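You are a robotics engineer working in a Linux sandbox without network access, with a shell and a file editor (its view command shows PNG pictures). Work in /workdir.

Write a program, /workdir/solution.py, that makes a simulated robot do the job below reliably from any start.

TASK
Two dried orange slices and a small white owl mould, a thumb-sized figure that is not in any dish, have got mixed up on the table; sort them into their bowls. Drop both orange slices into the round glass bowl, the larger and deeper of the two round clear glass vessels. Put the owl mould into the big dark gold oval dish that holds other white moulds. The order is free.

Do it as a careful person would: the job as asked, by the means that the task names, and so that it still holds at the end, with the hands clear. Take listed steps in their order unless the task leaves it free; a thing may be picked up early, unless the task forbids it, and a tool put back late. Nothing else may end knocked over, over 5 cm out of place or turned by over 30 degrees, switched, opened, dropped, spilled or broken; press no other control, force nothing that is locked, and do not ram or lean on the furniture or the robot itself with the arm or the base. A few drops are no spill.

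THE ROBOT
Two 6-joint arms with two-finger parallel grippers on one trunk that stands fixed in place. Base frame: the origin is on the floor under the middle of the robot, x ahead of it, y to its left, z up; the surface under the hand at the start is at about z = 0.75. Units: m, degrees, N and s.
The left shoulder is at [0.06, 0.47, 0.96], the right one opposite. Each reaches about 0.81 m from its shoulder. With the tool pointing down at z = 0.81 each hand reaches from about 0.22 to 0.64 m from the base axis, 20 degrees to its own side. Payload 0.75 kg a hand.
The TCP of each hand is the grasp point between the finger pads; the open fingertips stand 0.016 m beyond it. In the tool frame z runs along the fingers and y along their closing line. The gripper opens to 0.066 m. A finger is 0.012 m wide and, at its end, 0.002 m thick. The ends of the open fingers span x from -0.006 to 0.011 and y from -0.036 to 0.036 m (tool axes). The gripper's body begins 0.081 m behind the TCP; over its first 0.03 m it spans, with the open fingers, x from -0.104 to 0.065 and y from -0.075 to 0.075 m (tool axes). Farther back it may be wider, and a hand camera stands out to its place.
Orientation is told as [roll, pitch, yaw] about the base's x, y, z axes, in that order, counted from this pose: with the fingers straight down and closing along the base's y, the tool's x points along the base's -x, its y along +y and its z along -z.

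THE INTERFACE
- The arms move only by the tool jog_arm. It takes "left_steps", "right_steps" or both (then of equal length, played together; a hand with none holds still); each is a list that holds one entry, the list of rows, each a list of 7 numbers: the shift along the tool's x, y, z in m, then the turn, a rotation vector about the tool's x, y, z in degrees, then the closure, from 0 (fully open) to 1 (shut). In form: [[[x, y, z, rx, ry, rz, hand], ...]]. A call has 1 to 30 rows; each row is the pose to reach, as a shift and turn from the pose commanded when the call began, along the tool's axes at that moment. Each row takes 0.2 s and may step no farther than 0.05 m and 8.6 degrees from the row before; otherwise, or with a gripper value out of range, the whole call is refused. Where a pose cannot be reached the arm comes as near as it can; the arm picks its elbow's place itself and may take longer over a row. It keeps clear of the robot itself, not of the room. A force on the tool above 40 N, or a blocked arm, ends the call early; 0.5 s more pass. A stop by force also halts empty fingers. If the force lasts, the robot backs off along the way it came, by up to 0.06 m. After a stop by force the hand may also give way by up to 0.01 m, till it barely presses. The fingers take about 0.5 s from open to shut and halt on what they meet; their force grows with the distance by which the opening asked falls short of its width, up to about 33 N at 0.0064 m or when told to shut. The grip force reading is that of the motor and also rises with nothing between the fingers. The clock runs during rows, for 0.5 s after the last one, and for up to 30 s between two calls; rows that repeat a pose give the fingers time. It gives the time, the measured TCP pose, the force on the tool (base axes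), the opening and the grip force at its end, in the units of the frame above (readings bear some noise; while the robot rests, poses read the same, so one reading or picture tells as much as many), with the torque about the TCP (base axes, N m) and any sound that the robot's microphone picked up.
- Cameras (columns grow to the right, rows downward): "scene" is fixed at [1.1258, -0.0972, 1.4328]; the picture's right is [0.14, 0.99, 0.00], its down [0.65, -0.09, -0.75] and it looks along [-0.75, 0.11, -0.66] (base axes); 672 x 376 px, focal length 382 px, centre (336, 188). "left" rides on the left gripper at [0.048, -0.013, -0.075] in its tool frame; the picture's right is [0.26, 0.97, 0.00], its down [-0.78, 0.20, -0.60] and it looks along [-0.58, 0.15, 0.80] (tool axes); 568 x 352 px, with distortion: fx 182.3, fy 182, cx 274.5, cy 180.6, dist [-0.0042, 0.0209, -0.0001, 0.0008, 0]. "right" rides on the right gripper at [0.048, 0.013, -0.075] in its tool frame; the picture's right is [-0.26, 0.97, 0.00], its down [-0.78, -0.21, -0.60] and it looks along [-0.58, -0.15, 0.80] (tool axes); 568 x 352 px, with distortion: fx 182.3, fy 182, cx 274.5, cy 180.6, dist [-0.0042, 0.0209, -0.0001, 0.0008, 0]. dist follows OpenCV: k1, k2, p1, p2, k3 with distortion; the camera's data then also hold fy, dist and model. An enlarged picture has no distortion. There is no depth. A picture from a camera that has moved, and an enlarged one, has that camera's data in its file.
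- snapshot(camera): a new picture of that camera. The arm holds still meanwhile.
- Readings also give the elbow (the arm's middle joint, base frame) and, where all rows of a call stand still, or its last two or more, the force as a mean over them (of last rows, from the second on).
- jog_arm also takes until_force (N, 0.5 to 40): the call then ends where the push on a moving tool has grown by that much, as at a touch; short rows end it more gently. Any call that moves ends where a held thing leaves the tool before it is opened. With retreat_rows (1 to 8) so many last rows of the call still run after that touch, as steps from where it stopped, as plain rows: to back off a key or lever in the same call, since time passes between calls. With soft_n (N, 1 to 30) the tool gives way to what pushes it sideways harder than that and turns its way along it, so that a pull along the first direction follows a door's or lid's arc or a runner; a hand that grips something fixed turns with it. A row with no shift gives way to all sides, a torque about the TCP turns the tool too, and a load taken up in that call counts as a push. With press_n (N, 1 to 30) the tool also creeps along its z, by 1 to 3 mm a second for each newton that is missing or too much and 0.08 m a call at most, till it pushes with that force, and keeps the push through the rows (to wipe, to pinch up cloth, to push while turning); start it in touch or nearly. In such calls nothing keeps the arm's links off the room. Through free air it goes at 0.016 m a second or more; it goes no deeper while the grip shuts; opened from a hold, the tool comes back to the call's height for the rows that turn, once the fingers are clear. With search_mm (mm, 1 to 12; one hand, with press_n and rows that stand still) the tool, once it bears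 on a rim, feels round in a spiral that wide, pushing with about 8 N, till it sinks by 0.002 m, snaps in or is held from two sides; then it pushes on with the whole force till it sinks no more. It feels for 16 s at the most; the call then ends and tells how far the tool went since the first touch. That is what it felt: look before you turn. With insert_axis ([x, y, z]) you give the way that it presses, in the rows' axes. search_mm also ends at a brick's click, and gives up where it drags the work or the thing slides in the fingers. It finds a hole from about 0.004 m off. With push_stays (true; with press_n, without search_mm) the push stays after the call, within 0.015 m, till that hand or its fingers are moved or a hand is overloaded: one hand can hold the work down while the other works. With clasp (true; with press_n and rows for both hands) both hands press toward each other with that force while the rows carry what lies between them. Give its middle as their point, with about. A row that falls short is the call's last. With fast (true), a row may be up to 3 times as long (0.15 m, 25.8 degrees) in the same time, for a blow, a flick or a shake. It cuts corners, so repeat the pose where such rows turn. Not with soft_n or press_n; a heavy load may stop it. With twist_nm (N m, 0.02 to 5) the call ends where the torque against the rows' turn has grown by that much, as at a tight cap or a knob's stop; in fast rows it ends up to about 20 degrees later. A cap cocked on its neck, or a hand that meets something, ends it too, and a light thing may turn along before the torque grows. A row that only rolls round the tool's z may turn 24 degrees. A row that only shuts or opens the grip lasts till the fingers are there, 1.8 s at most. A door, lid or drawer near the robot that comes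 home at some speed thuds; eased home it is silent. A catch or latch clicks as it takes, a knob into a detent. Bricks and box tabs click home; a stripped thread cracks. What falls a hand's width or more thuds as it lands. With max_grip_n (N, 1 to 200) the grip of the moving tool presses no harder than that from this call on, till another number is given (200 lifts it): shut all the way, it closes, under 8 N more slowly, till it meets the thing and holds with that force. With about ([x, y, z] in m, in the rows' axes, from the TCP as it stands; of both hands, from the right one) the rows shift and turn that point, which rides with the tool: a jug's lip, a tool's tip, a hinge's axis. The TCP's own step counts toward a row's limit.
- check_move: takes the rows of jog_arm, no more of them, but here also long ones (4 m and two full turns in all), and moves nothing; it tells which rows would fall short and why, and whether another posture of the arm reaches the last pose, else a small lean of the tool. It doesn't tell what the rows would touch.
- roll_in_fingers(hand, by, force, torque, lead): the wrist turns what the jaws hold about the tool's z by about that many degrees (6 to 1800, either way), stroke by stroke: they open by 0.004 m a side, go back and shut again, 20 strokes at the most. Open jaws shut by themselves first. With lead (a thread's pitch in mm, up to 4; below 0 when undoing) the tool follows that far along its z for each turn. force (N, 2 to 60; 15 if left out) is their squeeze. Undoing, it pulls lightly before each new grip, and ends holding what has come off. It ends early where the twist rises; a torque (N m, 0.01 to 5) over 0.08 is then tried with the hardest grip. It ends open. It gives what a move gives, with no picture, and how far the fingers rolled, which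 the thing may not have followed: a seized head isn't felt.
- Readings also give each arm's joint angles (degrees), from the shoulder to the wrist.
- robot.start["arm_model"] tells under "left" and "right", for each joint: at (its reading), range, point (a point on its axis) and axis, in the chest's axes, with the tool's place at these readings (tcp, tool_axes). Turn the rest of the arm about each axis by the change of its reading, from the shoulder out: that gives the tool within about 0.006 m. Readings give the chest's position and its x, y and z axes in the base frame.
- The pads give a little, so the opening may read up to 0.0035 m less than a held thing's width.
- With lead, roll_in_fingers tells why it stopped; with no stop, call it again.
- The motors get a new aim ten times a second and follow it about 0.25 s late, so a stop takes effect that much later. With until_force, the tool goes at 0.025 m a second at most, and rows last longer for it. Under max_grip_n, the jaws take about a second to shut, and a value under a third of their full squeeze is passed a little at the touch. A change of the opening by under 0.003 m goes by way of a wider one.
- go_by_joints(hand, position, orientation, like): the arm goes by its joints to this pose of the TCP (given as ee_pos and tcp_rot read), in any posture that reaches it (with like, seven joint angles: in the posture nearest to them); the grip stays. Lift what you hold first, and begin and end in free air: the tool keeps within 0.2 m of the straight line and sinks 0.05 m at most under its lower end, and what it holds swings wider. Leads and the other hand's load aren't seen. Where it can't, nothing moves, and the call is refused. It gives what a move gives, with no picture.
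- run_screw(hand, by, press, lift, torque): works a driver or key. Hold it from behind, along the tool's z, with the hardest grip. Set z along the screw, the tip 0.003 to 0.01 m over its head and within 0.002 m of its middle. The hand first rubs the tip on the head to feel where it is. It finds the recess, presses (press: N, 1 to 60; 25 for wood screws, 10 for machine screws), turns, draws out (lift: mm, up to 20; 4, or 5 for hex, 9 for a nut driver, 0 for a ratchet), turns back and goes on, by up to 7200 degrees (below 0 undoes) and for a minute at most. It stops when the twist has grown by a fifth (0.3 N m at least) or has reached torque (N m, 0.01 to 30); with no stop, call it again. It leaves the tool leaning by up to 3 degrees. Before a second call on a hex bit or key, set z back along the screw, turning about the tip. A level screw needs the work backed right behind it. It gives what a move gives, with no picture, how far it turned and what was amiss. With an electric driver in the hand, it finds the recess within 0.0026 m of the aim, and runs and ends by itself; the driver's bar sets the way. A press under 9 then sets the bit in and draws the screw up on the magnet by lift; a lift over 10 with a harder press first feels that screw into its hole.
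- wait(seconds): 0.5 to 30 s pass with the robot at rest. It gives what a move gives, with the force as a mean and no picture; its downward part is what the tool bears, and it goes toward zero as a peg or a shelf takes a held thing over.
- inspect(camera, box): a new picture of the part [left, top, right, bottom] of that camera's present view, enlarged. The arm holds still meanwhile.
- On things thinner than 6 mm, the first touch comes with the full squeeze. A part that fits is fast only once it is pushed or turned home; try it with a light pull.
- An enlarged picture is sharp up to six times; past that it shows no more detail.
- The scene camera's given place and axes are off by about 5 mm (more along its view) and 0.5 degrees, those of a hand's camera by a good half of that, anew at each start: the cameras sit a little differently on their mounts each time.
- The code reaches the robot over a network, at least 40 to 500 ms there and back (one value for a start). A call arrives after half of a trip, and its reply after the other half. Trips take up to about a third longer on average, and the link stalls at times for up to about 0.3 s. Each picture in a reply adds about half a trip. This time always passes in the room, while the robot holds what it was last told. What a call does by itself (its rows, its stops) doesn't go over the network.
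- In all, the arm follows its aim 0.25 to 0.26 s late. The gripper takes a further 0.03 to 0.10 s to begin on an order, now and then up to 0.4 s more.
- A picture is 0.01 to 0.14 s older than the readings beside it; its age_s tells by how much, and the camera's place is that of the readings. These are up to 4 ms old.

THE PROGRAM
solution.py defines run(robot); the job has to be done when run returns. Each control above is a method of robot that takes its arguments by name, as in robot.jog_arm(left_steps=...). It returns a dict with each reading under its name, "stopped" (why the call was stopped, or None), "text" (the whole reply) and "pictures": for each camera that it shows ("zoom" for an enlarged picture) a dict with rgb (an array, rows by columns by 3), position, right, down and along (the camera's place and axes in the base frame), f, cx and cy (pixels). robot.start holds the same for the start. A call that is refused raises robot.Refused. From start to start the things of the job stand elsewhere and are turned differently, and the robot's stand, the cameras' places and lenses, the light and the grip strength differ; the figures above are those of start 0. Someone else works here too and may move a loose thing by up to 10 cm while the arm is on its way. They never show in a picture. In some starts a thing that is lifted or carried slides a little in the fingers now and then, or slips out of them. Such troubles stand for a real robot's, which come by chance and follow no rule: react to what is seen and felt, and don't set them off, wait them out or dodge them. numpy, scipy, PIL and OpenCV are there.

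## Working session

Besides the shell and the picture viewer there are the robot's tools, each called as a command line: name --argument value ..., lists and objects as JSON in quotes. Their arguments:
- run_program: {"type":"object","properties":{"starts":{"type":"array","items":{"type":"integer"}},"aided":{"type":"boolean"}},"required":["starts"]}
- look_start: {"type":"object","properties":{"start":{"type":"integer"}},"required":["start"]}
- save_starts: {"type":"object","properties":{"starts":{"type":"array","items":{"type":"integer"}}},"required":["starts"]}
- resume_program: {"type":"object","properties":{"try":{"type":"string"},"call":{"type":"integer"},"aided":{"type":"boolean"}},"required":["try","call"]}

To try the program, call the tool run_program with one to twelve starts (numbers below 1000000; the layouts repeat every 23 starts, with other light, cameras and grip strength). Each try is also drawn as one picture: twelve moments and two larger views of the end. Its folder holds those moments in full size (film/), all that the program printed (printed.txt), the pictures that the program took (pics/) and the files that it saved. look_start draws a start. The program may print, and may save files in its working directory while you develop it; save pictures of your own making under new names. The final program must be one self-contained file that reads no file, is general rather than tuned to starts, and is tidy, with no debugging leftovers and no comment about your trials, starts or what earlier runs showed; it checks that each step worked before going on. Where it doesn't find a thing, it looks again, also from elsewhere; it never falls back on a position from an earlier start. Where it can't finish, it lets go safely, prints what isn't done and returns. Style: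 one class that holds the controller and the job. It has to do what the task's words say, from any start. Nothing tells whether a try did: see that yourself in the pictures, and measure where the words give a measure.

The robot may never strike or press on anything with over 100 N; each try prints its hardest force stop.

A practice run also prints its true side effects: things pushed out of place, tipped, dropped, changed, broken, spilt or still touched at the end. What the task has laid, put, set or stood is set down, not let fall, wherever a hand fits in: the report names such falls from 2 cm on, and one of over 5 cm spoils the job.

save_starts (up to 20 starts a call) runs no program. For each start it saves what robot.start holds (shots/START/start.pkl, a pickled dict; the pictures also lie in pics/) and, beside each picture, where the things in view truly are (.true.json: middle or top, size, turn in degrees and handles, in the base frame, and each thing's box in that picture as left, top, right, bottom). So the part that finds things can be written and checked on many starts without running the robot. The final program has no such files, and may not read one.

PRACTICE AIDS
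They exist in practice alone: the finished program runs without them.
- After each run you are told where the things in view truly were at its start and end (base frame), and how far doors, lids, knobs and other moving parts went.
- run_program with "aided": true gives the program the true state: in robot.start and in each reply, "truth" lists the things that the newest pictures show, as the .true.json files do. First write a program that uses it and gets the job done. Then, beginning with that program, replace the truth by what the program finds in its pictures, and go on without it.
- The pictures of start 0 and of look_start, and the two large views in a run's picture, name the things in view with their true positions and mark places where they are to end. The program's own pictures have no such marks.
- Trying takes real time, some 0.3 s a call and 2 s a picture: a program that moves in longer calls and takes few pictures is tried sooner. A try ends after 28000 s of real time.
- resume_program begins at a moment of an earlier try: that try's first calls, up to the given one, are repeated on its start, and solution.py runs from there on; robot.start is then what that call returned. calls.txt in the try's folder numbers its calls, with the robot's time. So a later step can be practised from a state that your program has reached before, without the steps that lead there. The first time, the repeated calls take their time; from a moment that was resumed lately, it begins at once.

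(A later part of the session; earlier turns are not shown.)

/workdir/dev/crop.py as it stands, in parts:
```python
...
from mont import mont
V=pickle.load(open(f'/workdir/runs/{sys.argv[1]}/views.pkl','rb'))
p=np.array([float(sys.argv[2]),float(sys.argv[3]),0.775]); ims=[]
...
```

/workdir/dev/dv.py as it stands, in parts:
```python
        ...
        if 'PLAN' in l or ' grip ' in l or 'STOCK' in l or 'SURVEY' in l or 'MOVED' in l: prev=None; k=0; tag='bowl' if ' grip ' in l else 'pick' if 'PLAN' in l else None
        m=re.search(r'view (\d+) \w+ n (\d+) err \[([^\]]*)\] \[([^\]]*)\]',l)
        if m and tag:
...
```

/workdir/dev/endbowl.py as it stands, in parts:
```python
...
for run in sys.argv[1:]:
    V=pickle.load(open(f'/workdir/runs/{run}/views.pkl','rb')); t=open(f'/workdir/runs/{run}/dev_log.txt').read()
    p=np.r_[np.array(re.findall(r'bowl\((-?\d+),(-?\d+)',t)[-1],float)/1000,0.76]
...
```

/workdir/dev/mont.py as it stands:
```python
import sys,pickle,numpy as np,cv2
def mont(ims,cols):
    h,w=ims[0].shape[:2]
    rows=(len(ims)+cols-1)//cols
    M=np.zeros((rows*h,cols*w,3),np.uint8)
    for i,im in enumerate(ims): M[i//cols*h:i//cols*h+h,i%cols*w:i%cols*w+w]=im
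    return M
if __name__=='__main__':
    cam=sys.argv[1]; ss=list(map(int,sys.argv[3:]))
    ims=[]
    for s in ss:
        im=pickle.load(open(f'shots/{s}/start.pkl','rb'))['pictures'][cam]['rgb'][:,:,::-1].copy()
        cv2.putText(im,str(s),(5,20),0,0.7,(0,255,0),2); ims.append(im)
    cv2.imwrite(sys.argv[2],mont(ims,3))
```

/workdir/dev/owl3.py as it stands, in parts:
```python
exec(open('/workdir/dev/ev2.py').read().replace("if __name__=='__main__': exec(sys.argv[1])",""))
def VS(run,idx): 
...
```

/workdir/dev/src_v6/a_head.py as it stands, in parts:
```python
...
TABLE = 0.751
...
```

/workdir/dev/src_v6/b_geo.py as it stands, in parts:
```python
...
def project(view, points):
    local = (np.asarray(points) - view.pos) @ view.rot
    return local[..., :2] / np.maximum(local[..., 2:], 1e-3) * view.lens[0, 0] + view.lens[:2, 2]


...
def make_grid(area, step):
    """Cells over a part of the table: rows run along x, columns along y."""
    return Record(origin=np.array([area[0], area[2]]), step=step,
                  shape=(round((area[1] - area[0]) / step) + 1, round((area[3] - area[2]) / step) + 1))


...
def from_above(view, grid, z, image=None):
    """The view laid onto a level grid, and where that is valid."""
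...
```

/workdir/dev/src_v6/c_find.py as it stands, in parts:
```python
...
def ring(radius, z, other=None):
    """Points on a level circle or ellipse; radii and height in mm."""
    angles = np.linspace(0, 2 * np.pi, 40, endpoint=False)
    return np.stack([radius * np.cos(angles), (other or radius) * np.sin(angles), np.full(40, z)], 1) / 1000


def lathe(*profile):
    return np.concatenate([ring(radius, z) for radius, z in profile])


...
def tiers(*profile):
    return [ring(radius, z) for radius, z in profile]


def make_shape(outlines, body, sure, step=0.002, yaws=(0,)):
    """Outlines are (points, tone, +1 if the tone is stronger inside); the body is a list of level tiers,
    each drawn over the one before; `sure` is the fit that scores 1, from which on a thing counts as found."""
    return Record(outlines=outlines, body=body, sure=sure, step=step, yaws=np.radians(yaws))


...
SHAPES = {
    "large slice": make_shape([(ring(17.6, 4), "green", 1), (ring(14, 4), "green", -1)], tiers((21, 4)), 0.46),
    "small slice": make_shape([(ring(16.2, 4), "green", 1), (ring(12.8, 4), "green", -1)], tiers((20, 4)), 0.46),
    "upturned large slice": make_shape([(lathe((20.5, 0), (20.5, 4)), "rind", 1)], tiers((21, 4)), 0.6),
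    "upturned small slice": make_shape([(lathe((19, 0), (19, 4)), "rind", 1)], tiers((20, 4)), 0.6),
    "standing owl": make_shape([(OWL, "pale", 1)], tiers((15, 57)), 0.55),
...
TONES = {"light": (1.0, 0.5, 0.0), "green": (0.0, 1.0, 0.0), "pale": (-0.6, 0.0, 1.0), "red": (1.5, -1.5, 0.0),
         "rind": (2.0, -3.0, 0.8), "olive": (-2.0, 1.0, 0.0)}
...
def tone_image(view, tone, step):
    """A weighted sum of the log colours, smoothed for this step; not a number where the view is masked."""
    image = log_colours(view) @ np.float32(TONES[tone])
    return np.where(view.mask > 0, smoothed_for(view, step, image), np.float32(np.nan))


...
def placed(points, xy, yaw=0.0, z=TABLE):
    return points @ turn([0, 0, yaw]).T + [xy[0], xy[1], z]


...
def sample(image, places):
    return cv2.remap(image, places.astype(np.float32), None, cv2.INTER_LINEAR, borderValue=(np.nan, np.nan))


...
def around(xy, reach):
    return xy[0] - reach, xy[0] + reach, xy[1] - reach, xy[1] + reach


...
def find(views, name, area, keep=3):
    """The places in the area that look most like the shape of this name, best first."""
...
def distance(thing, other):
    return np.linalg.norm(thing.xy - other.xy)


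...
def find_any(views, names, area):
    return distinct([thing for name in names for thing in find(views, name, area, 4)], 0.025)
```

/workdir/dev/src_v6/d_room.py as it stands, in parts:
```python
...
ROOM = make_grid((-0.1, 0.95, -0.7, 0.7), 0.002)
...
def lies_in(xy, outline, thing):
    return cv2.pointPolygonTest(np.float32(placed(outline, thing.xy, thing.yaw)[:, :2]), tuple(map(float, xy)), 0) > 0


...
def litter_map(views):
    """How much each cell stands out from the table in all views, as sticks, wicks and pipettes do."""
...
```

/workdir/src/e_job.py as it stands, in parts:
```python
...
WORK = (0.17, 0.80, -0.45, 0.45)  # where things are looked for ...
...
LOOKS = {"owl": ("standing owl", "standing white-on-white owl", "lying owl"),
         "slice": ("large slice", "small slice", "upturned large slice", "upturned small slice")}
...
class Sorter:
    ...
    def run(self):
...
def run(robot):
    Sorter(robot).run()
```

View /workdir/dev/a.png

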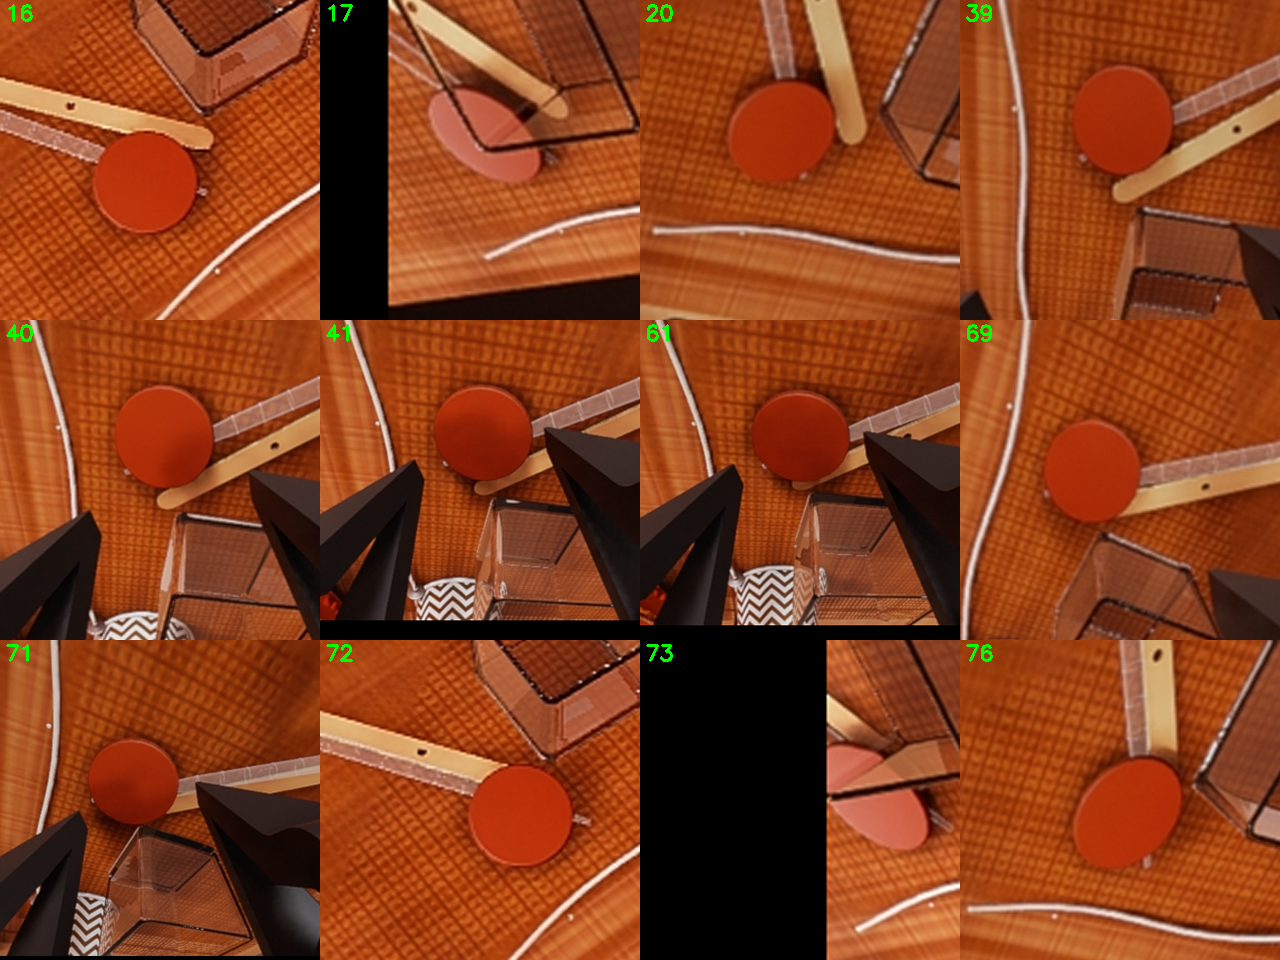

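```bash
cd /workdir; cat > dev/lit.py <<'E'
import sys,pickle,cv2,numpy as np
sys.path.insert(0,'/workdir/dev')
exec(''.join(open(f'/workdir/src/{n}.py').read() for n in 'a_head b_geo c_find d_room'.split()))
from mont import mont
V=pickle.load(open(f'/workdir/runs/{sys.argv[1]}/views.pkl','rb'))
ims=[]
def cut(a): return cv2.resize(a[150:340,220:450],None,fx=2.6,fy=2.6,interpolation=cv2.INTER_NEAREST)
for i in map(int,sys.argv[2:]):
    views=[V[k]['view'] for k in range(i,i+7)]
    top=from_above(views[0],ROOM,TABLE+0.003)[0][:,:,::-1].copy(); lit=litter_map(views)
    ims+= [cut(top), cut(np.dstack([np.uint8(lit*255)]*3))]
cv2.imwrite('/workdir/dev/a.png',mont(ims,2))
E
python3 dev/lit.py 026_start66 32 62
grep -h "  hold w" runs/02[4-6]_*/dev_log.txt | sed 's/.*hold w//' | awk '{split($2,a,"f"); k=(a[2]<8)?"slice":"owl"; print k, a[2]}' | sort -k1,1 -k2,2n | awk '{c[$1]++; if(c[$1]<=6) print}' | tr '\n' ';'; echo; grep -l "left the tool" runs/*/printed.txt; grep -c . runs/*/printed.txt | grep -v ":0" | tail -30
```

```text
owl 11.5;owl 11.6;owl 11.7;owl 12.1;owl 12.1;owl 12.1;slice 0.0;slice 2.0;slice 2.1;slice 2.3;slice 2.3;slice 2.3;
runs/013_start4/printed.txt
runs/013_start7/printed.txt
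runs/016_start4/printed.txt
runs/017_start12/printed.txt
runs/017_start5/printed.txt
runs/018_start18/printed.txt
runs/018_start19/printed.txt
runs/018_start22/printed.txt
runs/019_start10/printed.txt
runs/019_start12/printed.txt
runs/019_start18/printed.txt
runs/020_start9/printed.txt
runs/025_start67/printed.txt
runs/026_start66/printed.txt
runs/017_start5/printed.txt:1
runs/017_start6/printed.txt:1
runs/018_start15/printed.txt:3
runs/018_start16/printed.txt:14
runs/018_start18/printed.txt:3
runs/018_start19/printed.txt:1
runs/018_start22/printed.txt:1
runs/019_start10/printed.txt:1
runs/019_start12/printed.txt:1
runs/019_start15/printed.txt:1
runs/019_start18/printed.txt:1
runs/020_start1/printed.txt:15
runs/020_start14/printed.txt:2
runs/020_start3/printed.txt:1
runs/020_start9/printed.txt:3
runs/021_start1/printed.txt:10
runs/021_start14/printed.txt:11
runs/021_start5/printed.txt:10
runs/021_start9/printed.txt:8
runs/022_start9/printed.txt:22
runs/023_start1/printed.txt:4
runs/023_start10/printed.txt:1
runs/023_start16/printed.txt:6
runs/023_start5/printed.txt:2
runs/024_start51/printed.txt:1
runs/024_start53/printed.txt:1
runs/024_start57/printed.txt:1
runs/025_start64/printed.txt:1
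runs/025_start67/printed.txt:2
runs/026_start66/printed.txt:5
```

View /workdir/dev/a.png

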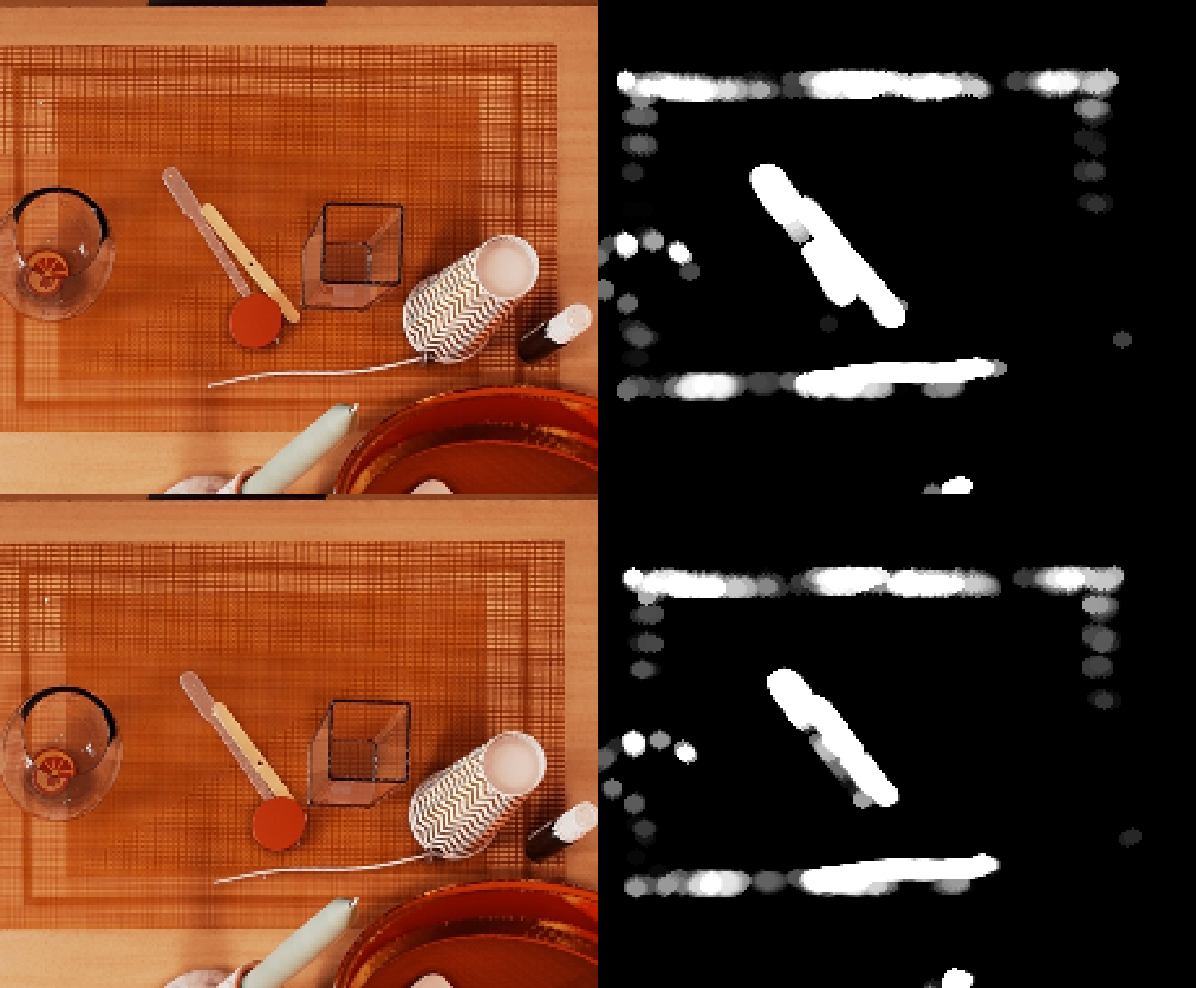

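```bash
cd /workdir; cat > dev/fp.py <<'E'
import sys,pickle,re,glob,cv2,numpy as np
cv2.setNumThreads(1)
exec(''.join(open(f'/workdir/src/{n}.py').read() for n in 'a_head b_geo c_find d_room e_job'.split()))
from multiprocessing import Pool
def one(run):
    V=pickle.load(open(f'{run}/views.pkl','rb')); L=open(f'{run}/dev_log.txt').read().split('\n'); out=[]
    for n,l in enumerate(L):
        if 'STOCK' not in l: continue
        idx=[]; k=n-1
        while k>=0 and ('  view ' in L[k] or 'unseen' in L[k] or 'owl not' in L[k]):
            m=re.search(r'view (\d+)',L[k]); k-=1
            if m: idx.append(int(m[1]))
        if len(idx)<6: continue
        idx=sorted(idx); views=[V[i]['view'] for i in [idx[0]-1]+idx]
        th=[Record(name=a.replace('_',' '),xy=np.array([int(x),int(y)])/1000,yaw=np.radians(int(w)),score=float(s)) for a,x,y,w,s in re.findall(r'([\w-]+)\((-?\d+),(-?\d+) y(-?\d+) s([\d.]+)\)',l)]
        for t in th: t.body=SHAPES[t.name].body
        ms=find_any(views,LOOKS['slice'],WORK)
        fixed=[t for t in th if t.name.split()[-1] not in('slice','owl')]
        ms=[m for m in ms if not any(lies_in(m.xy,t.body[0],t) for t in fixed)]
        sc=[m for m in find_any(views[:1],LOOKS['slice'],WORK) if not any(lies_in(m.xy,t.body[0],t) for t in fixed)]
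        f=lambda m:f"{'U' if 'upt' in m.name else ''}({m.xy[0]*1000:.0f},{m.xy[1]*1000:.0f}){m.score:.2f}{'*' if any(distance(m,t)<0.012 for t in th) else ''}"
        out.append(run[5:]+' '+' '.join(map(f,ms[:4]))+' | '+' '.join(map(f,sc[:4])))
    return out
if __name__=='__main__':
    with Pool(2) as p:
        for o in p.imap(one,sys.argv[1:]): print('\n'.join(o),flush=True)
E
time python3 dev/fp.py runs/026_start66 runs/025_start6[0-7] runs/024_start4[6-9] runs/019_start1[028] runs/018_start22 runs/018_start19
```

```text
026_start66 (340,104)1.99* (248,-176)1.83* U(633,291)0.65 U(592,368)0.61 | (340,104)1.65* (248,-176)1.61* U(653,390)0.68 U(581,280)0.68
026_start66 (249,-176)1.84* U(443,-62)1.07* (638,434)0.56 (558,455)0.54 | (248,-176)1.60* U(443,-60)1.00* U(574,270)0.68 U(653,390)0.67
026_start66 U(447,-64)1.05* U(653,390)0.78 U(592,368)0.68 U(633,445)0.61 | U(446,-64)0.91* U(653,390)0.70 U(548,246)0.69 U(631,291)0.69
026_start66 U(446,-64)1.07* U(654,391)0.78 U(592,368)0.66 U(633,445)0.60 | U(445,-62)0.97* U(580,280)0.70 U(548,246)0.70 U(653,390)0.67
026_start66 U(447,-60)1.04* U(654,391)0.72 U(592,368)0.65 (559,455)0.55 | U(447,-62)0.99* U(632,291)0.69 U(653,390)0.68 (804,138)0.46
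026_start66 U(454,-48)1.05* U(652,390)0.71 U(592,368)0.64 U(632,445)0.60 | U(453,-48)0.94* U(631,291)0.69 U(580,279)0.67 U(550,250)0.67
026_start66 U(454,-44)0.86 U(652,390)0.74 U(632,445)0.65 U(591,367)0.59 | U(453,-42)1.01 U(631,291)0.74 U(580,279)0.68 U(654,391)0.66
025_start60 (264,-60)1.96* (280,-155)1.66* U(623,288)0.70 U(592,362)0.62 | (264,-60)1.64* (280,-155)1.43* U(556,258)0.85 U(606,291)0.74
025_start61 (313,-16)1.96* (344,-200)1.71* U(709,390)0.81 U(689,445)0.75 | (313,-16)1.64* (344,-200)1.58* U(709,390)0.74 U(691,292)0.73
025_start62 (355,70)1.96* (330,-31)1.88* U(708,396)0.67 U(646,373)0.60 | (355,70)1.64* (330,-31)1.55* U(589,242)0.65 U(650,288)0.59
025_start63 (298,-36)1.79* (334,-134)1.69* U(641,368)0.83 U(701,390)0.81 | (298,-36)1.63* (334,-134)1.53* U(608,262)0.83 U(701,390)0.81
025_start64 (353,95)1.97* (298,-5)1.69* (761,76)0.51 | (354,95)1.64* (299,-5)1.34* U(579,211)0.66
025_start64 (362,-5)1.73* U(762,226)0.64 U(766,-138)0.55 U(644,364)0.52 | (362,-6)1.51* U(579,212)0.73
025_start65 (247,-95)1.78* (278,-34)1.57* U(655,397)0.79 U(596,365)0.77 | (278,-36)1.63* (247,-96)1.44* U(597,291)0.89 U(654,396)0.77
025_start65 (278,-35)1.95* (247,-95)1.75* U(596,365)0.81 U(658,387)0.79 | (278,-36)1.63* (247,-96)1.44* U(659,388)0.78 U(596,364)0.74
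025_start65 (249,-94)1.77* U(658,387)0.82 U(596,365)0.74 U(638,444)0.69 | (249,-94)1.45* U(658,387)0.82 U(604,294)0.72
025_start65 U(657,387)0.75 U(591,364)0.71 U(637,443)0.67 (565,454)0.63 | U(658,388)0.76 U(596,364)0.73 U(638,444)0.73 U(662,285)0.72
025_start66 (340,104)1.96* (247,-176)1.83* U(592,368)0.65 U(634,291)0.64 | (340,104)1.64* (247,-176)1.59* U(582,280)0.70 U(654,391)0.70
025_start67 (315,32)1.96* (335,-84)1.87* U(245,432)0.52 (792,97)0.49 | (315,32)1.63* (334,-84)1.57* (524,66)0.55
025_start67 (336,-84)1.88* U(351,-46)1.13* U(798,104)0.61 U(494,159)0.51 | (335,-84)1.56* U(352,-46)1.13* U(585,224)0.64
025_start67 (370,-215)1.80* U(352,-47)1.34* U(706,392)0.56 U(686,442)0.56 | (370,-215)1.56* U(352,-46)1.22* U(586,224)0.65
024_start46 (386,32)1.91* (334,-44)1.72* U(639,363)0.72 U(763,220)0.71 | (385,32)1.64* (334,-44)1.50* U(636,284)0.88
024_start47 (458,-36)1.98* (382,-22)1.43* U(408,440)0.70 (694,334)0.50 | (458,-36)1.64* (382,-22)1.45* U(463,291)0.70 U(478,252)0.64
024_start48 (245,-76)1.95* (248,-146)1.79* U(653,340)0.68 U(633,397)0.67 | (244,-76)1.64* (248,-147)1.56* U(560,218)0.76 U(534,182)0.73
024_start49 (314,-48)1.96* (332,22)1.78* U(705,28)0.83 | (313,-48)1.58* (332,23)1.41* U(705,28)0.83 U(612,22)0.79
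019_start10 (332,28)1.99* (336,-146)1.88* U(803,100)0.68 U(706,392)0.68 | (331,29)1.64* (336,-147)1.58* U(803,100)0.68 (517,126)0.58
019_start10 (334,-145)1.88* U(707,392)0.68 U(802,98)0.63 U(739,-182)0.58 | (334,-146)1.57* U(803,101)0.65 (778,124)0.52
019_start12 (312,-59)1.98* (311,17)1.62* U(800,108)0.55 U(726,-174)0.53 | (312,-59)1.64* (310,17)1.09* U(374,54)0.63 (542,58)0.58
019_start12 (440,-186)1.93* (312,16)1.70* (804,227)0.76 U(749,-178)0.52 | (439,-186)1.65* (312,16)1.45* (546,45)0.53
019_start18 (351,98)1.97* (296,-2)1.65* U(804,102)0.55 U(767,-130)0.53 | (351,98)1.65* U(296,-2)1.18* (448,68)0.66
019_start18 (369,-108)1.97* (294,-0)1.63* U(805,104)0.58 U(643,367)0.55 | (369,-108)1.65* U(295,0)1.19* (447,70)0.67
018_start22 (330,11)1.10* (307,-80)1.06* U(670,302)0.69 U(699,394)0.62 | (320,12)1.63* (297,-78)1.54* U(670,302)0.69 U(559,244)0.66
018_start22 (306,-78)1.78* U(688,295)0.75 U(661,297)0.65 (762,-52)0.45 | (306,-78)1.55* U(688,295)0.75 U(576,216)0.73
018_start19 (276,-36)1.60* (245,-96)1.40* (798,264)0.62 U(637,304)0.62 | (255,-29)1.65 (224,-91)1.51 U(533,272)0.84 U(436,172)0.78
018_start19 (367,-154)1.96* (242,-96)1.79* U(656,390)0.74 U(656,284)0.73 | (366,-154)1.66* (242,-96)1.52* U(554,256)0.80 U(657,391)0.74
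real	3m21.150s
user	6m21.247s
sys	0m3.258s
```

```bash
cd /workdir; grep -l "STOCK.*upturned" runs/*/dev_log.txt; cat > dev/fp2.py <<'E'
import sys,pickle,re,glob,cv2,numpy as np
cv2.setNumThreads(1)
exec(''.join(open(f'/workdir/src/{n}.py').read() for n in 'a_head b_geo c_find d_room e_job'.split()))
from multiprocessing import Pool
R=np.array(TONES['rind']); TONES.update(r2=tuple(2*R),r4=tuple(4*R))
B=lathe((20,0),(20,4))
VAR={'old':[(B,'rind',1)],'r2':[(B,'r2',1)],'r4':[(B,'r4',1)],'r2l':[(B,'r2',1),(B,'lines',1)],'r4l':[(B,'r4',1),(B,'lines',1)]}
for k,o in VAR.items(): SHAPES[k+' slice']=make_shape(o,tiers((21,4)),1.0)
def one(job):
    run,pick=job.split(':'); run='runs/'+run
    V=pickle.load(open(f'{run}/views.pkl','rb')); L=open(f'{run}/dev_log.txt').read().split('\n'); out=[]; c=-1
    for n,l in enumerate(L):
        if 'STOCK' not in l: continue
        idx=[]; k=n-1
        while k>=0 and ('  view ' in L[k] or 'unseen' in L[k] or 'owl not' in L[k]):
            m=re.search(r'view (\d+)',L[k]); k-=1
            if m: idx.append(int(m[1]))
        if len(idx)<6: continue
        c+=1
        if str(c) not in pick: continue
        idx=sorted(idx); views=[V[i]['view'] for i in [idx[0]-1]+idx]
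        th=[Record(name=a.replace('_',' '),xy=np.array([int(x),int(y)])/1000,yaw=np.radians(int(w)),score=float(s)) for a,x,y,w,s in re.findall(r'([\w-]+)\((-?\d+),(-?\d+) y(-?\d+) s([\d.]+)\)',l)]
        for t in th: t.body=SHAPES[t.name].body
        ups=[t.xy for t in th if 'upt' in t.name]+([np.array([.454,-.044])] if job.startswith('026') and c==6 else [])
        rest=[t for t in th if 'upt' not in t.name]; s=run[5:]+f':{c}'
        for k in VAR:
            s+=' | '+k
            for vs in (views,views[:1]):
                ms=[m for m in find(vs,k+' slice',WORK,7) if not any(lies_in(m.xy,t.body[0],t) for t in rest)]
                T=[m.score for m in ms if any(np.linalg.norm(m.xy-u)<0.012 for u in ups)]; F=[m.score for m in ms if not any(np.linalg.norm(m.xy-u)<0.012 for u in ups)]
                s+=(' T%.2f'%max(T) if T else '')+' F%.2f'%max(F+[0])
        out.append(s)
    return out
if __name__=='__main__':
    with Pool(2) as p:
        for o in p.imap(one,sys.argv[1:]): print('\n'.join(o),flush=True)
E
time python3 dev/fp2.py 026_start66:12 026_start66:56 025_start67:12 025_start63:0 025_start65:01 025_start60:0 024_start46:0 024_start49:0 018_start19:0
```

```text
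runs/016_start4/dev_log.txt
runs/017_start12/dev_log.txt
runs/017_start5/dev_log.txt
runs/018_start16/dev_log.txt
runs/018_start18/dev_log.txt
runs/019_start18/dev_log.txt
runs/025_start67/dev_log.txt
runs/026_start66/dev_log.txt
026_start66:1 | old T0.64 F0.38 T0.63 F0.42 | r2 T0.73 F0.39 T0.71 F0.45 | r4 T0.77 F0.46 T0.75 F0.00 | r2l T0.54 F0.43 T0.61 F0.42 | r4l T0.56 F0.44 T0.63 F0.45
026_start66:2 | old T0.62 F0.50 T0.55 F0.45 | r2 T0.70 F0.54 T0.61 F0.49 | r4 T0.74 F0.57 T0.64 F0.51 | r2l T0.55 F0.50 T0.56 F0.45 | r4l T0.57 F0.51 T0.58 F0.46
026_start66:5 | old T0.59 F0.43 T0.58 F0.44 | r2 T0.67 F0.48 T0.64 F0.47 | r4 T0.71 F0.53 T0.66 F0.50 | r2l T0.50 F0.47 T0.53 F0.44 | r4l T0.52 F0.47 T0.54 F0.46
026_start66:6 | old T0.50 F0.44 T0.53 F0.43 | r2 T0.58 F0.47 T0.57 F0.46 | r4 T0.60 F0.52 T0.59 F0.51 | r2l T0.46 F0.47 T0.52 F0.44 | r4l T0.47 F0.48 T0.53 F0.45
025_start67:1 | old T0.74 F0.31 T0.65 F0.41 | r2 T0.79 F0.36 T0.72 F0.48 | r4 T0.80 F0.44 T0.76 F0.51 | r2l T0.68 F0.34 T0.61 F0.40 | r4l T0.69 F0.34 T0.63 F0.40
025_start67:2 | old T0.85 F0.31 T0.74 F0.40 | r2 T0.91 F0.42 T0.76 F0.48 | r4 T0.92 F0.49 T0.77 F0.53 | r2l T0.73 F0.40 T0.64 F0.40 | r4l T0.74 F0.44 T0.64 F0.40
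025_start63:0 | old F0.48 F0.49 | r2 F0.52 F0.51 | r4 F0.57 F0.55 | r2l F0.49 F0.45 | r4l F0.51 F0.46
025_start65:0 | old F0.47 F0.54 | r2 F0.55 F0.63 | r4 F0.59 F0.68 | r2l F0.49 F0.51 | r4l F0.51 F0.53
025_start65:1 | old F0.50 F0.48 | r2 F0.56 F0.52 | r4 F0.58 F0.57 | r2l F0.51 F0.46 | r4l F0.52 F0.48
025_start60:0 | old F0.38 F0.45 | r2 F0.46 F0.47 | r4 F0.49 F0.51 | r2l F0.47 F0.47 | r4l F0.47 F0.47
024_start46:0 | old F0.41 F0.53 | r2 F0.51 F0.58 | r4 F0.58 F0.64 | r2l F0.46 F0.43 | r4l F0.49 F0.43
024_start49:0 | old F0.51 F0.51 | r2 F0.57 F0.57 | r4 F0.61 F0.61 | r2l F0.39 F0.41 | r4l F0.41 F0.42
018_start19:0 | old F0.41 F0.72 | r2 F0.46 F0.76 | r4 F0.48 F0.77 | r2l F0.30 F0.63 | r4l F0.33 F0.64
real	1m42.936s
user	3m6.062s
sys	0m2.964s
```

```bash
cd /workdir; cat > dev/fp3.py <<'E'
import sys,pickle,re,glob,cv2,numpy as np
cv2.setNumThreads(1)
exec(''.join(open(f'/workdir/src/{n}.py').read() for n in 'a_head b_geo c_find d_room e_job'.split()))
from multiprocessing import Pool
def one(job):
    run,pick=job.split(':'); run='runs/'+run
    V=pickle.load(open(f'{run}/views.pkl','rb')); L=open(f'{run}/dev_log.txt').read().split('\n'); out=[]; c=-1
    for n,l in enumerate(L):
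        if 'STOCK' not in l: continue
        idx=[]; k=n-1
        while k>=0 and ('  view ' in L[k] or 'unseen' in L[k] or 'owl not' in L[k]):
            m=re.search(r'view (\d+)',L[k]); k-=1
            if m: idx.append(int(m[1]))
        if len(idx)<6: continue
        c+=1
        if str(c) not in pick: continue
        idx=sorted(idx); views=[V[i]['view'] for i in [idx[0]-1]+idx]
        th=[Record(name=a.replace('_',' '),xy=np.array([int(x),int(y)])/1000,yaw=np.radians(int(w)),score=float(s)) for a,x,y,w,s in re.findall(r'([\w-]+)\((-?\d+),(-?\d+) y(-?\d+) s([\d.]+)\)',l)]
        for t in th: t.body=SHAPES[t.name].body
        ups=[t.xy for t in th if 'upt' in t.name]+([np.array([.454,-.044])] if job.startswith('026') and c==6 else [])
        rest=[t for t in th if 'upt' not in t.name]
        ms=[m for m in find_any(views,LOOKS['slice'][2:],WORK) if not any(lies_in(m.xy,t.body[0],t) for t in rest)][:3]
        for m in ms:
            if m.score>0.6: out.append(dict(job=f'{run[5:]}:{c}',true=any(np.linalg.norm(m.xy-u)<0.012 for u in ups),xy=m.xy,score=m.score,name=m.name,idx=[idx[0]-1]+idx,run=run))
    return out
if __name__=='__main__':
    with Pool(2) as p: R=sum(p.map(one,sys.argv[1:],1),[])
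    pickle.dump(R,open('dev/cands.pkl','wb'))
    ims=[]
    for r in sorted(R,key=lambda r:-r['score'])[:48]:
        V=pickle.load(open(r['run']+'/views.pkl','rb')); g=make_grid(around(r['xy'],0.04),0.0005)
        im=from_above(V[r['idx'][0]]['view'],g,TABLE+0.004)[0][:,:,::-1].copy(); cv2.putText(im,'%s%.2f'%('T' if r['true'] else 'F',r['score']),(2,14),0,0.5,(0,255,0),1); cv2.putText(im,r['job'].replace('start',''),(2,155),0,0.4,(0,255,0),1); ims.append(im)
    sys.path.insert(0,'dev'); from mont import mont
    cv2.imwrite('dev/a.png',mont(ims,8))
E
time python3 dev/fp3.py 026_start66:1256 025_start67:12 025_start63:0 025_start65:01 025_start61:0 024_start46:0 024_start49:0 016_start4:12 017_start12:12 017_start5:12 018_start18:12 018_start16:12 019_start18:1 024_start5{0,1,2,3,4,5}:0
```

```text
real	0m41.341s
user	1m15.300s
sys	0m3.200s
```

View /workdir/dev/a.png

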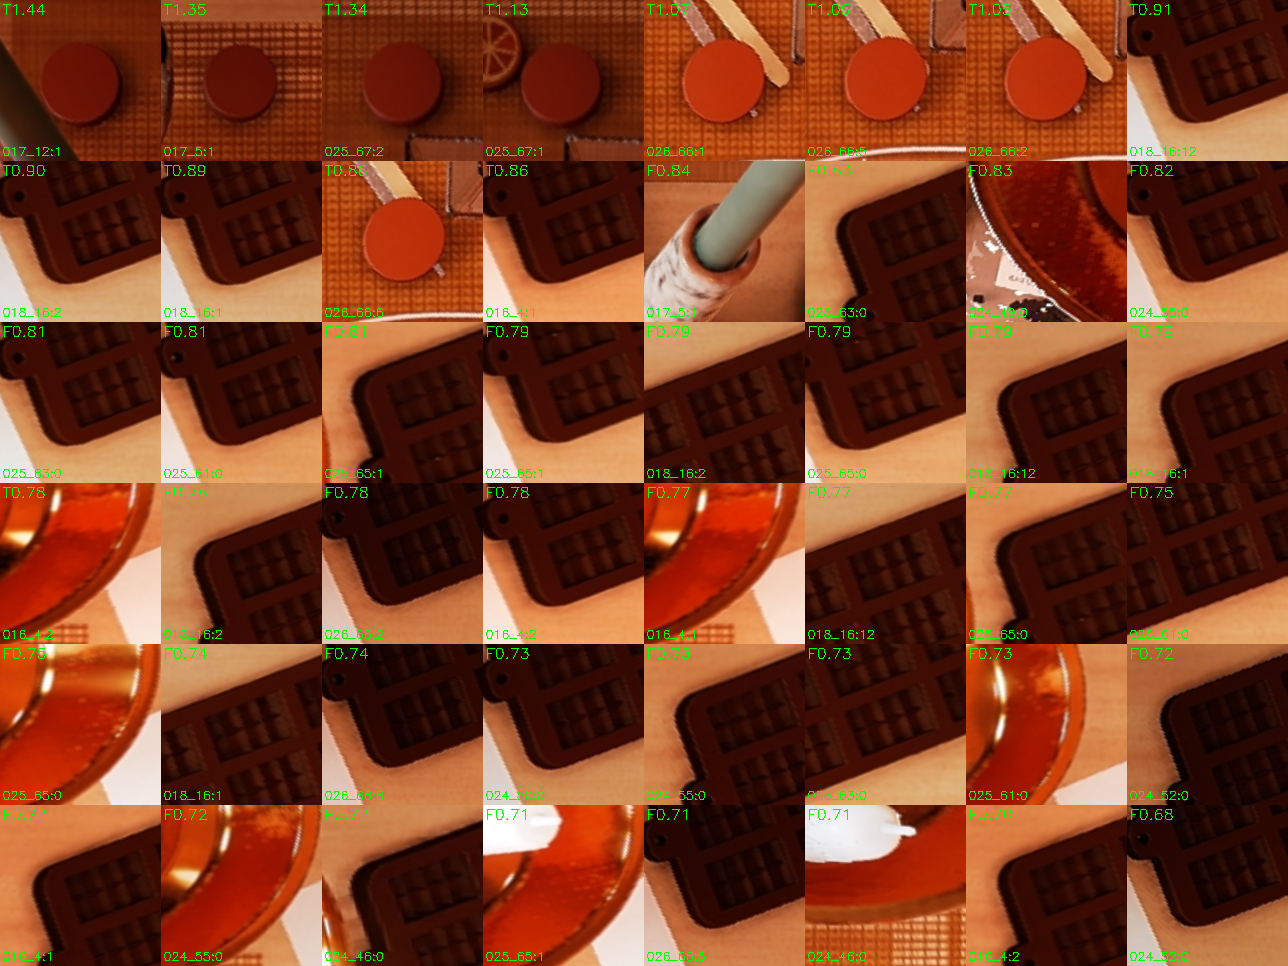

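```bash
cd /workdir; cat > dev/fp4.py <<'E'
import sys,pickle,re,glob,cv2,numpy as np
exec(''.join(open(f'/workdir/src/{n}.py').read() for n in 'a_head b_geo c_find d_room e_job'.split()))
def feats(view,xy):
    im=tone_image(view,'rind',0.004)
    inner,outer=(sample(im,project(view,placed(p,xy))[None])[0] for p in (lathe((5,4),(12,4)),ring(27,2)))
    if np.isfinite(inner).mean()<0.9 or np.isfinite(outer).mean()<0.6: return None
    return np.nanpercentile(inner,15)-np.nanpercentile(outer,85)
R=pickle.load(open('dev/cands.pkl','rb')); C={}
for r in sorted(R,key=lambda r:-r['score'])[:70]:
    if r['run'] not in C: C={r['run']:pickle.load(open(r['run']+'/views.pkl','rb'))}
    V=C[r['run']]
    F=[feats(V[i]['view'],r['xy']) for i in r['idx']]
    print(r['job'],'T' if r['true'] else 'F',(r['xy']*1000).round(),'%.2f'%r['score'],' '.join('%.2f'%f for f in F if f is not None))
V=pickle.load(open('runs/026_start66/views.pkl','rb'))
for i,xy in [(39,(446,-62)),(40,(447,-62)),(41,(447,-62)),(59,(446,-62)),(61,(447,-58)),(69,(453,-45)),(70,(452,-45)),(71,(452,-44))]: print(i,feats(V[i]['view'],np.array(xy)/1000))
E
python3 dev/fp4.py 2>&1 | cut -c1-120
```

```text
017_start12:1 T [ 492. -174.] 1.44 0.77 0.83 0.72 0.77
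017_start5:1 T [253. -74.] 1.35 0.93 0.58 0.75 1.00
025_start67:2 T [352. -47.] 1.34 0.67 0.64 0.36 0.76 0.84
025_start67:1 T [351. -46.] 1.13 0.56 0.50 0.26 0.59 0.68
026_start66:1 T [443. -62.] 1.07 0.57 0.57 0.48 0.66
026_start66:5 T [454. -48.] 1.05 0.36 -0.15 0.28 0.38 0.60
026_start66:2 T [447. -64.] 1.05 0.57 0.51 0.53 0.58
018_start16:12 T [703. 385.] 0.91 -0.06 -0.19
018_start16:2 T [703. 386.] 0.90 -0.05 -0.18
018_start16:1 T [703. 386.] 0.89 -0.08 -0.20
026_start66:6 T [454. -44.] 0.86 0.29 -0.19 0.11 0.33 0.59
016_start4:1 T [603. 383.] 0.86 -0.10 -0.14
017_start5:1 F [551.  -4.] 0.84 -0.84
025_start63:0 F [641. 368.] 0.83 -0.16 -0.16
024_start49:0 F [705.  28.] 0.83 -0.18
024_start55:0 F [706. 393.] 0.82 -0.11 -0.19
025_start63:0 F [701. 390.] 0.81 -0.07
025_start61:0 F [709. 390.] 0.81 -0.14 -0.11
025_start65:1 F [596. 365.] 0.81 -0.10 -0.17
025_start65:1 F [658. 387.] 0.79 -0.09
018_start16:2 F [604. 464.] 0.79 -0.12
025_start65:0 F [655. 397.] 0.79 -0.11
018_start16:12 F [638. 363.] 0.79 -0.13 -0.09
018_start16:1 F [638. 362.] 0.79 -0.12 -0.09
016_start4:2 T [614. 278.] 0.78 0.16
018_start16:2 F [638. 362.] 0.78 -0.11 -0.09
026_start66:2 F [653. 390.] 0.78 -0.17 -0.09
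016_start4:2 F [602. 382.] 0.78 -0.08 -0.06
016_start4:1 F [614. 278.] 0.77 0.27
018_start16:12 F [603. 464.] 0.77 -0.11
025_start65:0 F [596. 365.] 0.77 -0.13 -0.19
025_start61:0 F [689. 445.] 0.75 -0.17 -0.29
025_start65:0 F [663. 289.] 0.75 0.35
018_start16:1 F [603. 464.] 0.74 -0.10
026_start66:6 F [652. 390.] 0.74 -0.17 -0.11
024_start50:0 F [605. 389.] 0.73 -0.10 -0.11
024_start55:0 F [644. 370.] 0.73 -0.13 -0.24
025_start63:0 F [680. 448.] 0.73 -0.14
025_start61:0 F [691. 292.] 0.73 -0.39
024_start52:0 F [642. 418.] 0.72 -0.19 -0.29
016_start4:1 F [537. 360.] 0.72 -0.12 -0.15
024_start55:0 F [713. 281.] 0.72 0.19
024_start46:0 F [639. 363.] 0.72 0.00 -0.13
025_start65:1 F [662. 285.] 0.71 0.26
026_start66:5 F [652. 390.] 0.71 -0.17 -0.13
024_start46:0 F [763. 220.] 0.71 -0.38 0.10
016_start4:2 F [541. 360.] 0.70 -0.10 -0.18
024_start52:0 F [704. 441.] 0.68 -0.20 -0.25
026_start66:2 F [592. 368.] 0.68 -0.17 -0.20
017_start5:1 F [651. 440.] 0.68 -0.11 -0.28
024_start50:0 F [584. 445.] 0.67 -0.17 -0.22
026_start66:6 F [632. 445.] 0.65 -0.20 -0.16
026_start66:5 F [592. 368.] 0.64 -0.18 -0.24
024_start50:0 F [542. 366.] 0.63 -0.07 -0.26
024_start52:0 F [705. 336.] 0.61 -0.45
025_start67:1 F [798. 104.] 0.61 
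39 0.55203354
40 0.54456884
41 0.78640205
59 0.64214045
61 0.68097174
69 0.5179301
70 0.36219454
71 0.23576039
```

```bash
cd /workdir; python3 - <<'E'
s=open('dev/fp4.py').read()
s=s.replace("    return np.nanpercentile(inner,15)-np.nanpercentile(outer,85)","    li=sample(tone_image(view,'light',0.002),project(view,placed(lathe((3,4),(8,4),(13,4)),xy))[None])[0]\n    return (np.nanpercentile(inner,15)-np.nanpercentile(outer,85), np.nanstd(li), np.nanstd(inner))")
s=s.replace("' '.join('%.2f'%f for f in F if f is not None))","' '.join('%.2f/%.2f/%.2f'%f for f in F if f is not None)) if max([f[0] for f in F if f]+[0])>0.05 else 0")
open('dev/fp4.py','w').write(s)
E
python3 dev/fp4.py 2>&1 | cut -c1-170
```

```text
017_start12:1 T [ 492. -174.] 1.44 0.77/0.03/0.05 0.83/0.03/0.05 0.72/0.02/0.04 0.77/0.03/0.04
017_start5:1 T [253. -74.] 1.35 0.93/0.03/0.04 0.58/0.04/0.08 0.75/0.04/0.08 1.00/0.03/0.06
025_start67:2 T [352. -47.] 1.34 0.67/0.04/0.05 0.64/0.06/0.05 0.36/0.06/0.08 0.76/0.05/0.07 0.84/0.04/0.07
025_start67:1 T [351. -46.] 1.13 0.56/0.04/0.05 0.50/0.06/0.06 0.26/0.07/0.07 0.59/0.05/0.06 0.68/0.05/0.08
026_start66:1 T [443. -62.] 1.07 0.57/0.02/0.03 0.57/0.26/0.16 0.48/0.02/0.06 0.66/0.20/0.13
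026_start66:5 T [454. -48.] 1.05 0.36/0.01/0.03 -0.15/0.36/0.19 0.28/0.16/0.12 0.38/0.02/0.04 0.60/0.01/0.02
026_start66:2 T [447. -64.] 1.05 0.57/0.02/0.04 0.51/0.09/0.07 0.53/0.02/0.05 0.58/0.03/0.04
026_start66:6 T [454. -44.] 0.86 0.29/0.02/0.03 -0.19/0.59/0.19 0.11/0.13/0.14 0.33/0.01/0.04 0.59/0.01/0.03
016_start4:2 T [614. 278.] 0.78 0.16/0.09/0.26
016_start4:1 F [614. 278.] 0.77 0.27/0.09/0.24
025_start65:0 F [663. 289.] 0.75 0.35/0.06/0.14
024_start55:0 F [713. 281.] 0.72 0.19/0.08/0.13
025_start65:1 F [662. 285.] 0.71 0.26/0.09/0.14
024_start46:0 F [763. 220.] 0.71 -0.38/0.11/0.35 0.10/0.09/0.18
39 (np.float32(0.55203354), np.float32(0.02898951), np.float32(0.060378306))
40 (np.float32(0.54456884), np.float32(0.1185405), np.float32(0.14468654))
41 (np.float32(0.78640205), np.float32(0.09910385), np.float32(0.121535674))
59 (np.float32(0.64214045), np.float32(0.028454313), np.float32(0.057559285))
61 (np.float32(0.68097174), np.float32(0.054429445), np.float32(0.07560938))
69 (np.float32(0.5179301), np.float32(0.019303005), np.float32(0.039961644))
70 (np.float32(0.36219454), np.float32(0.0628475), np.float32(0.08497639))
71 (np.float32(0.23576039), np.float32(0.12685236), np.float32(0.1572069))
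```

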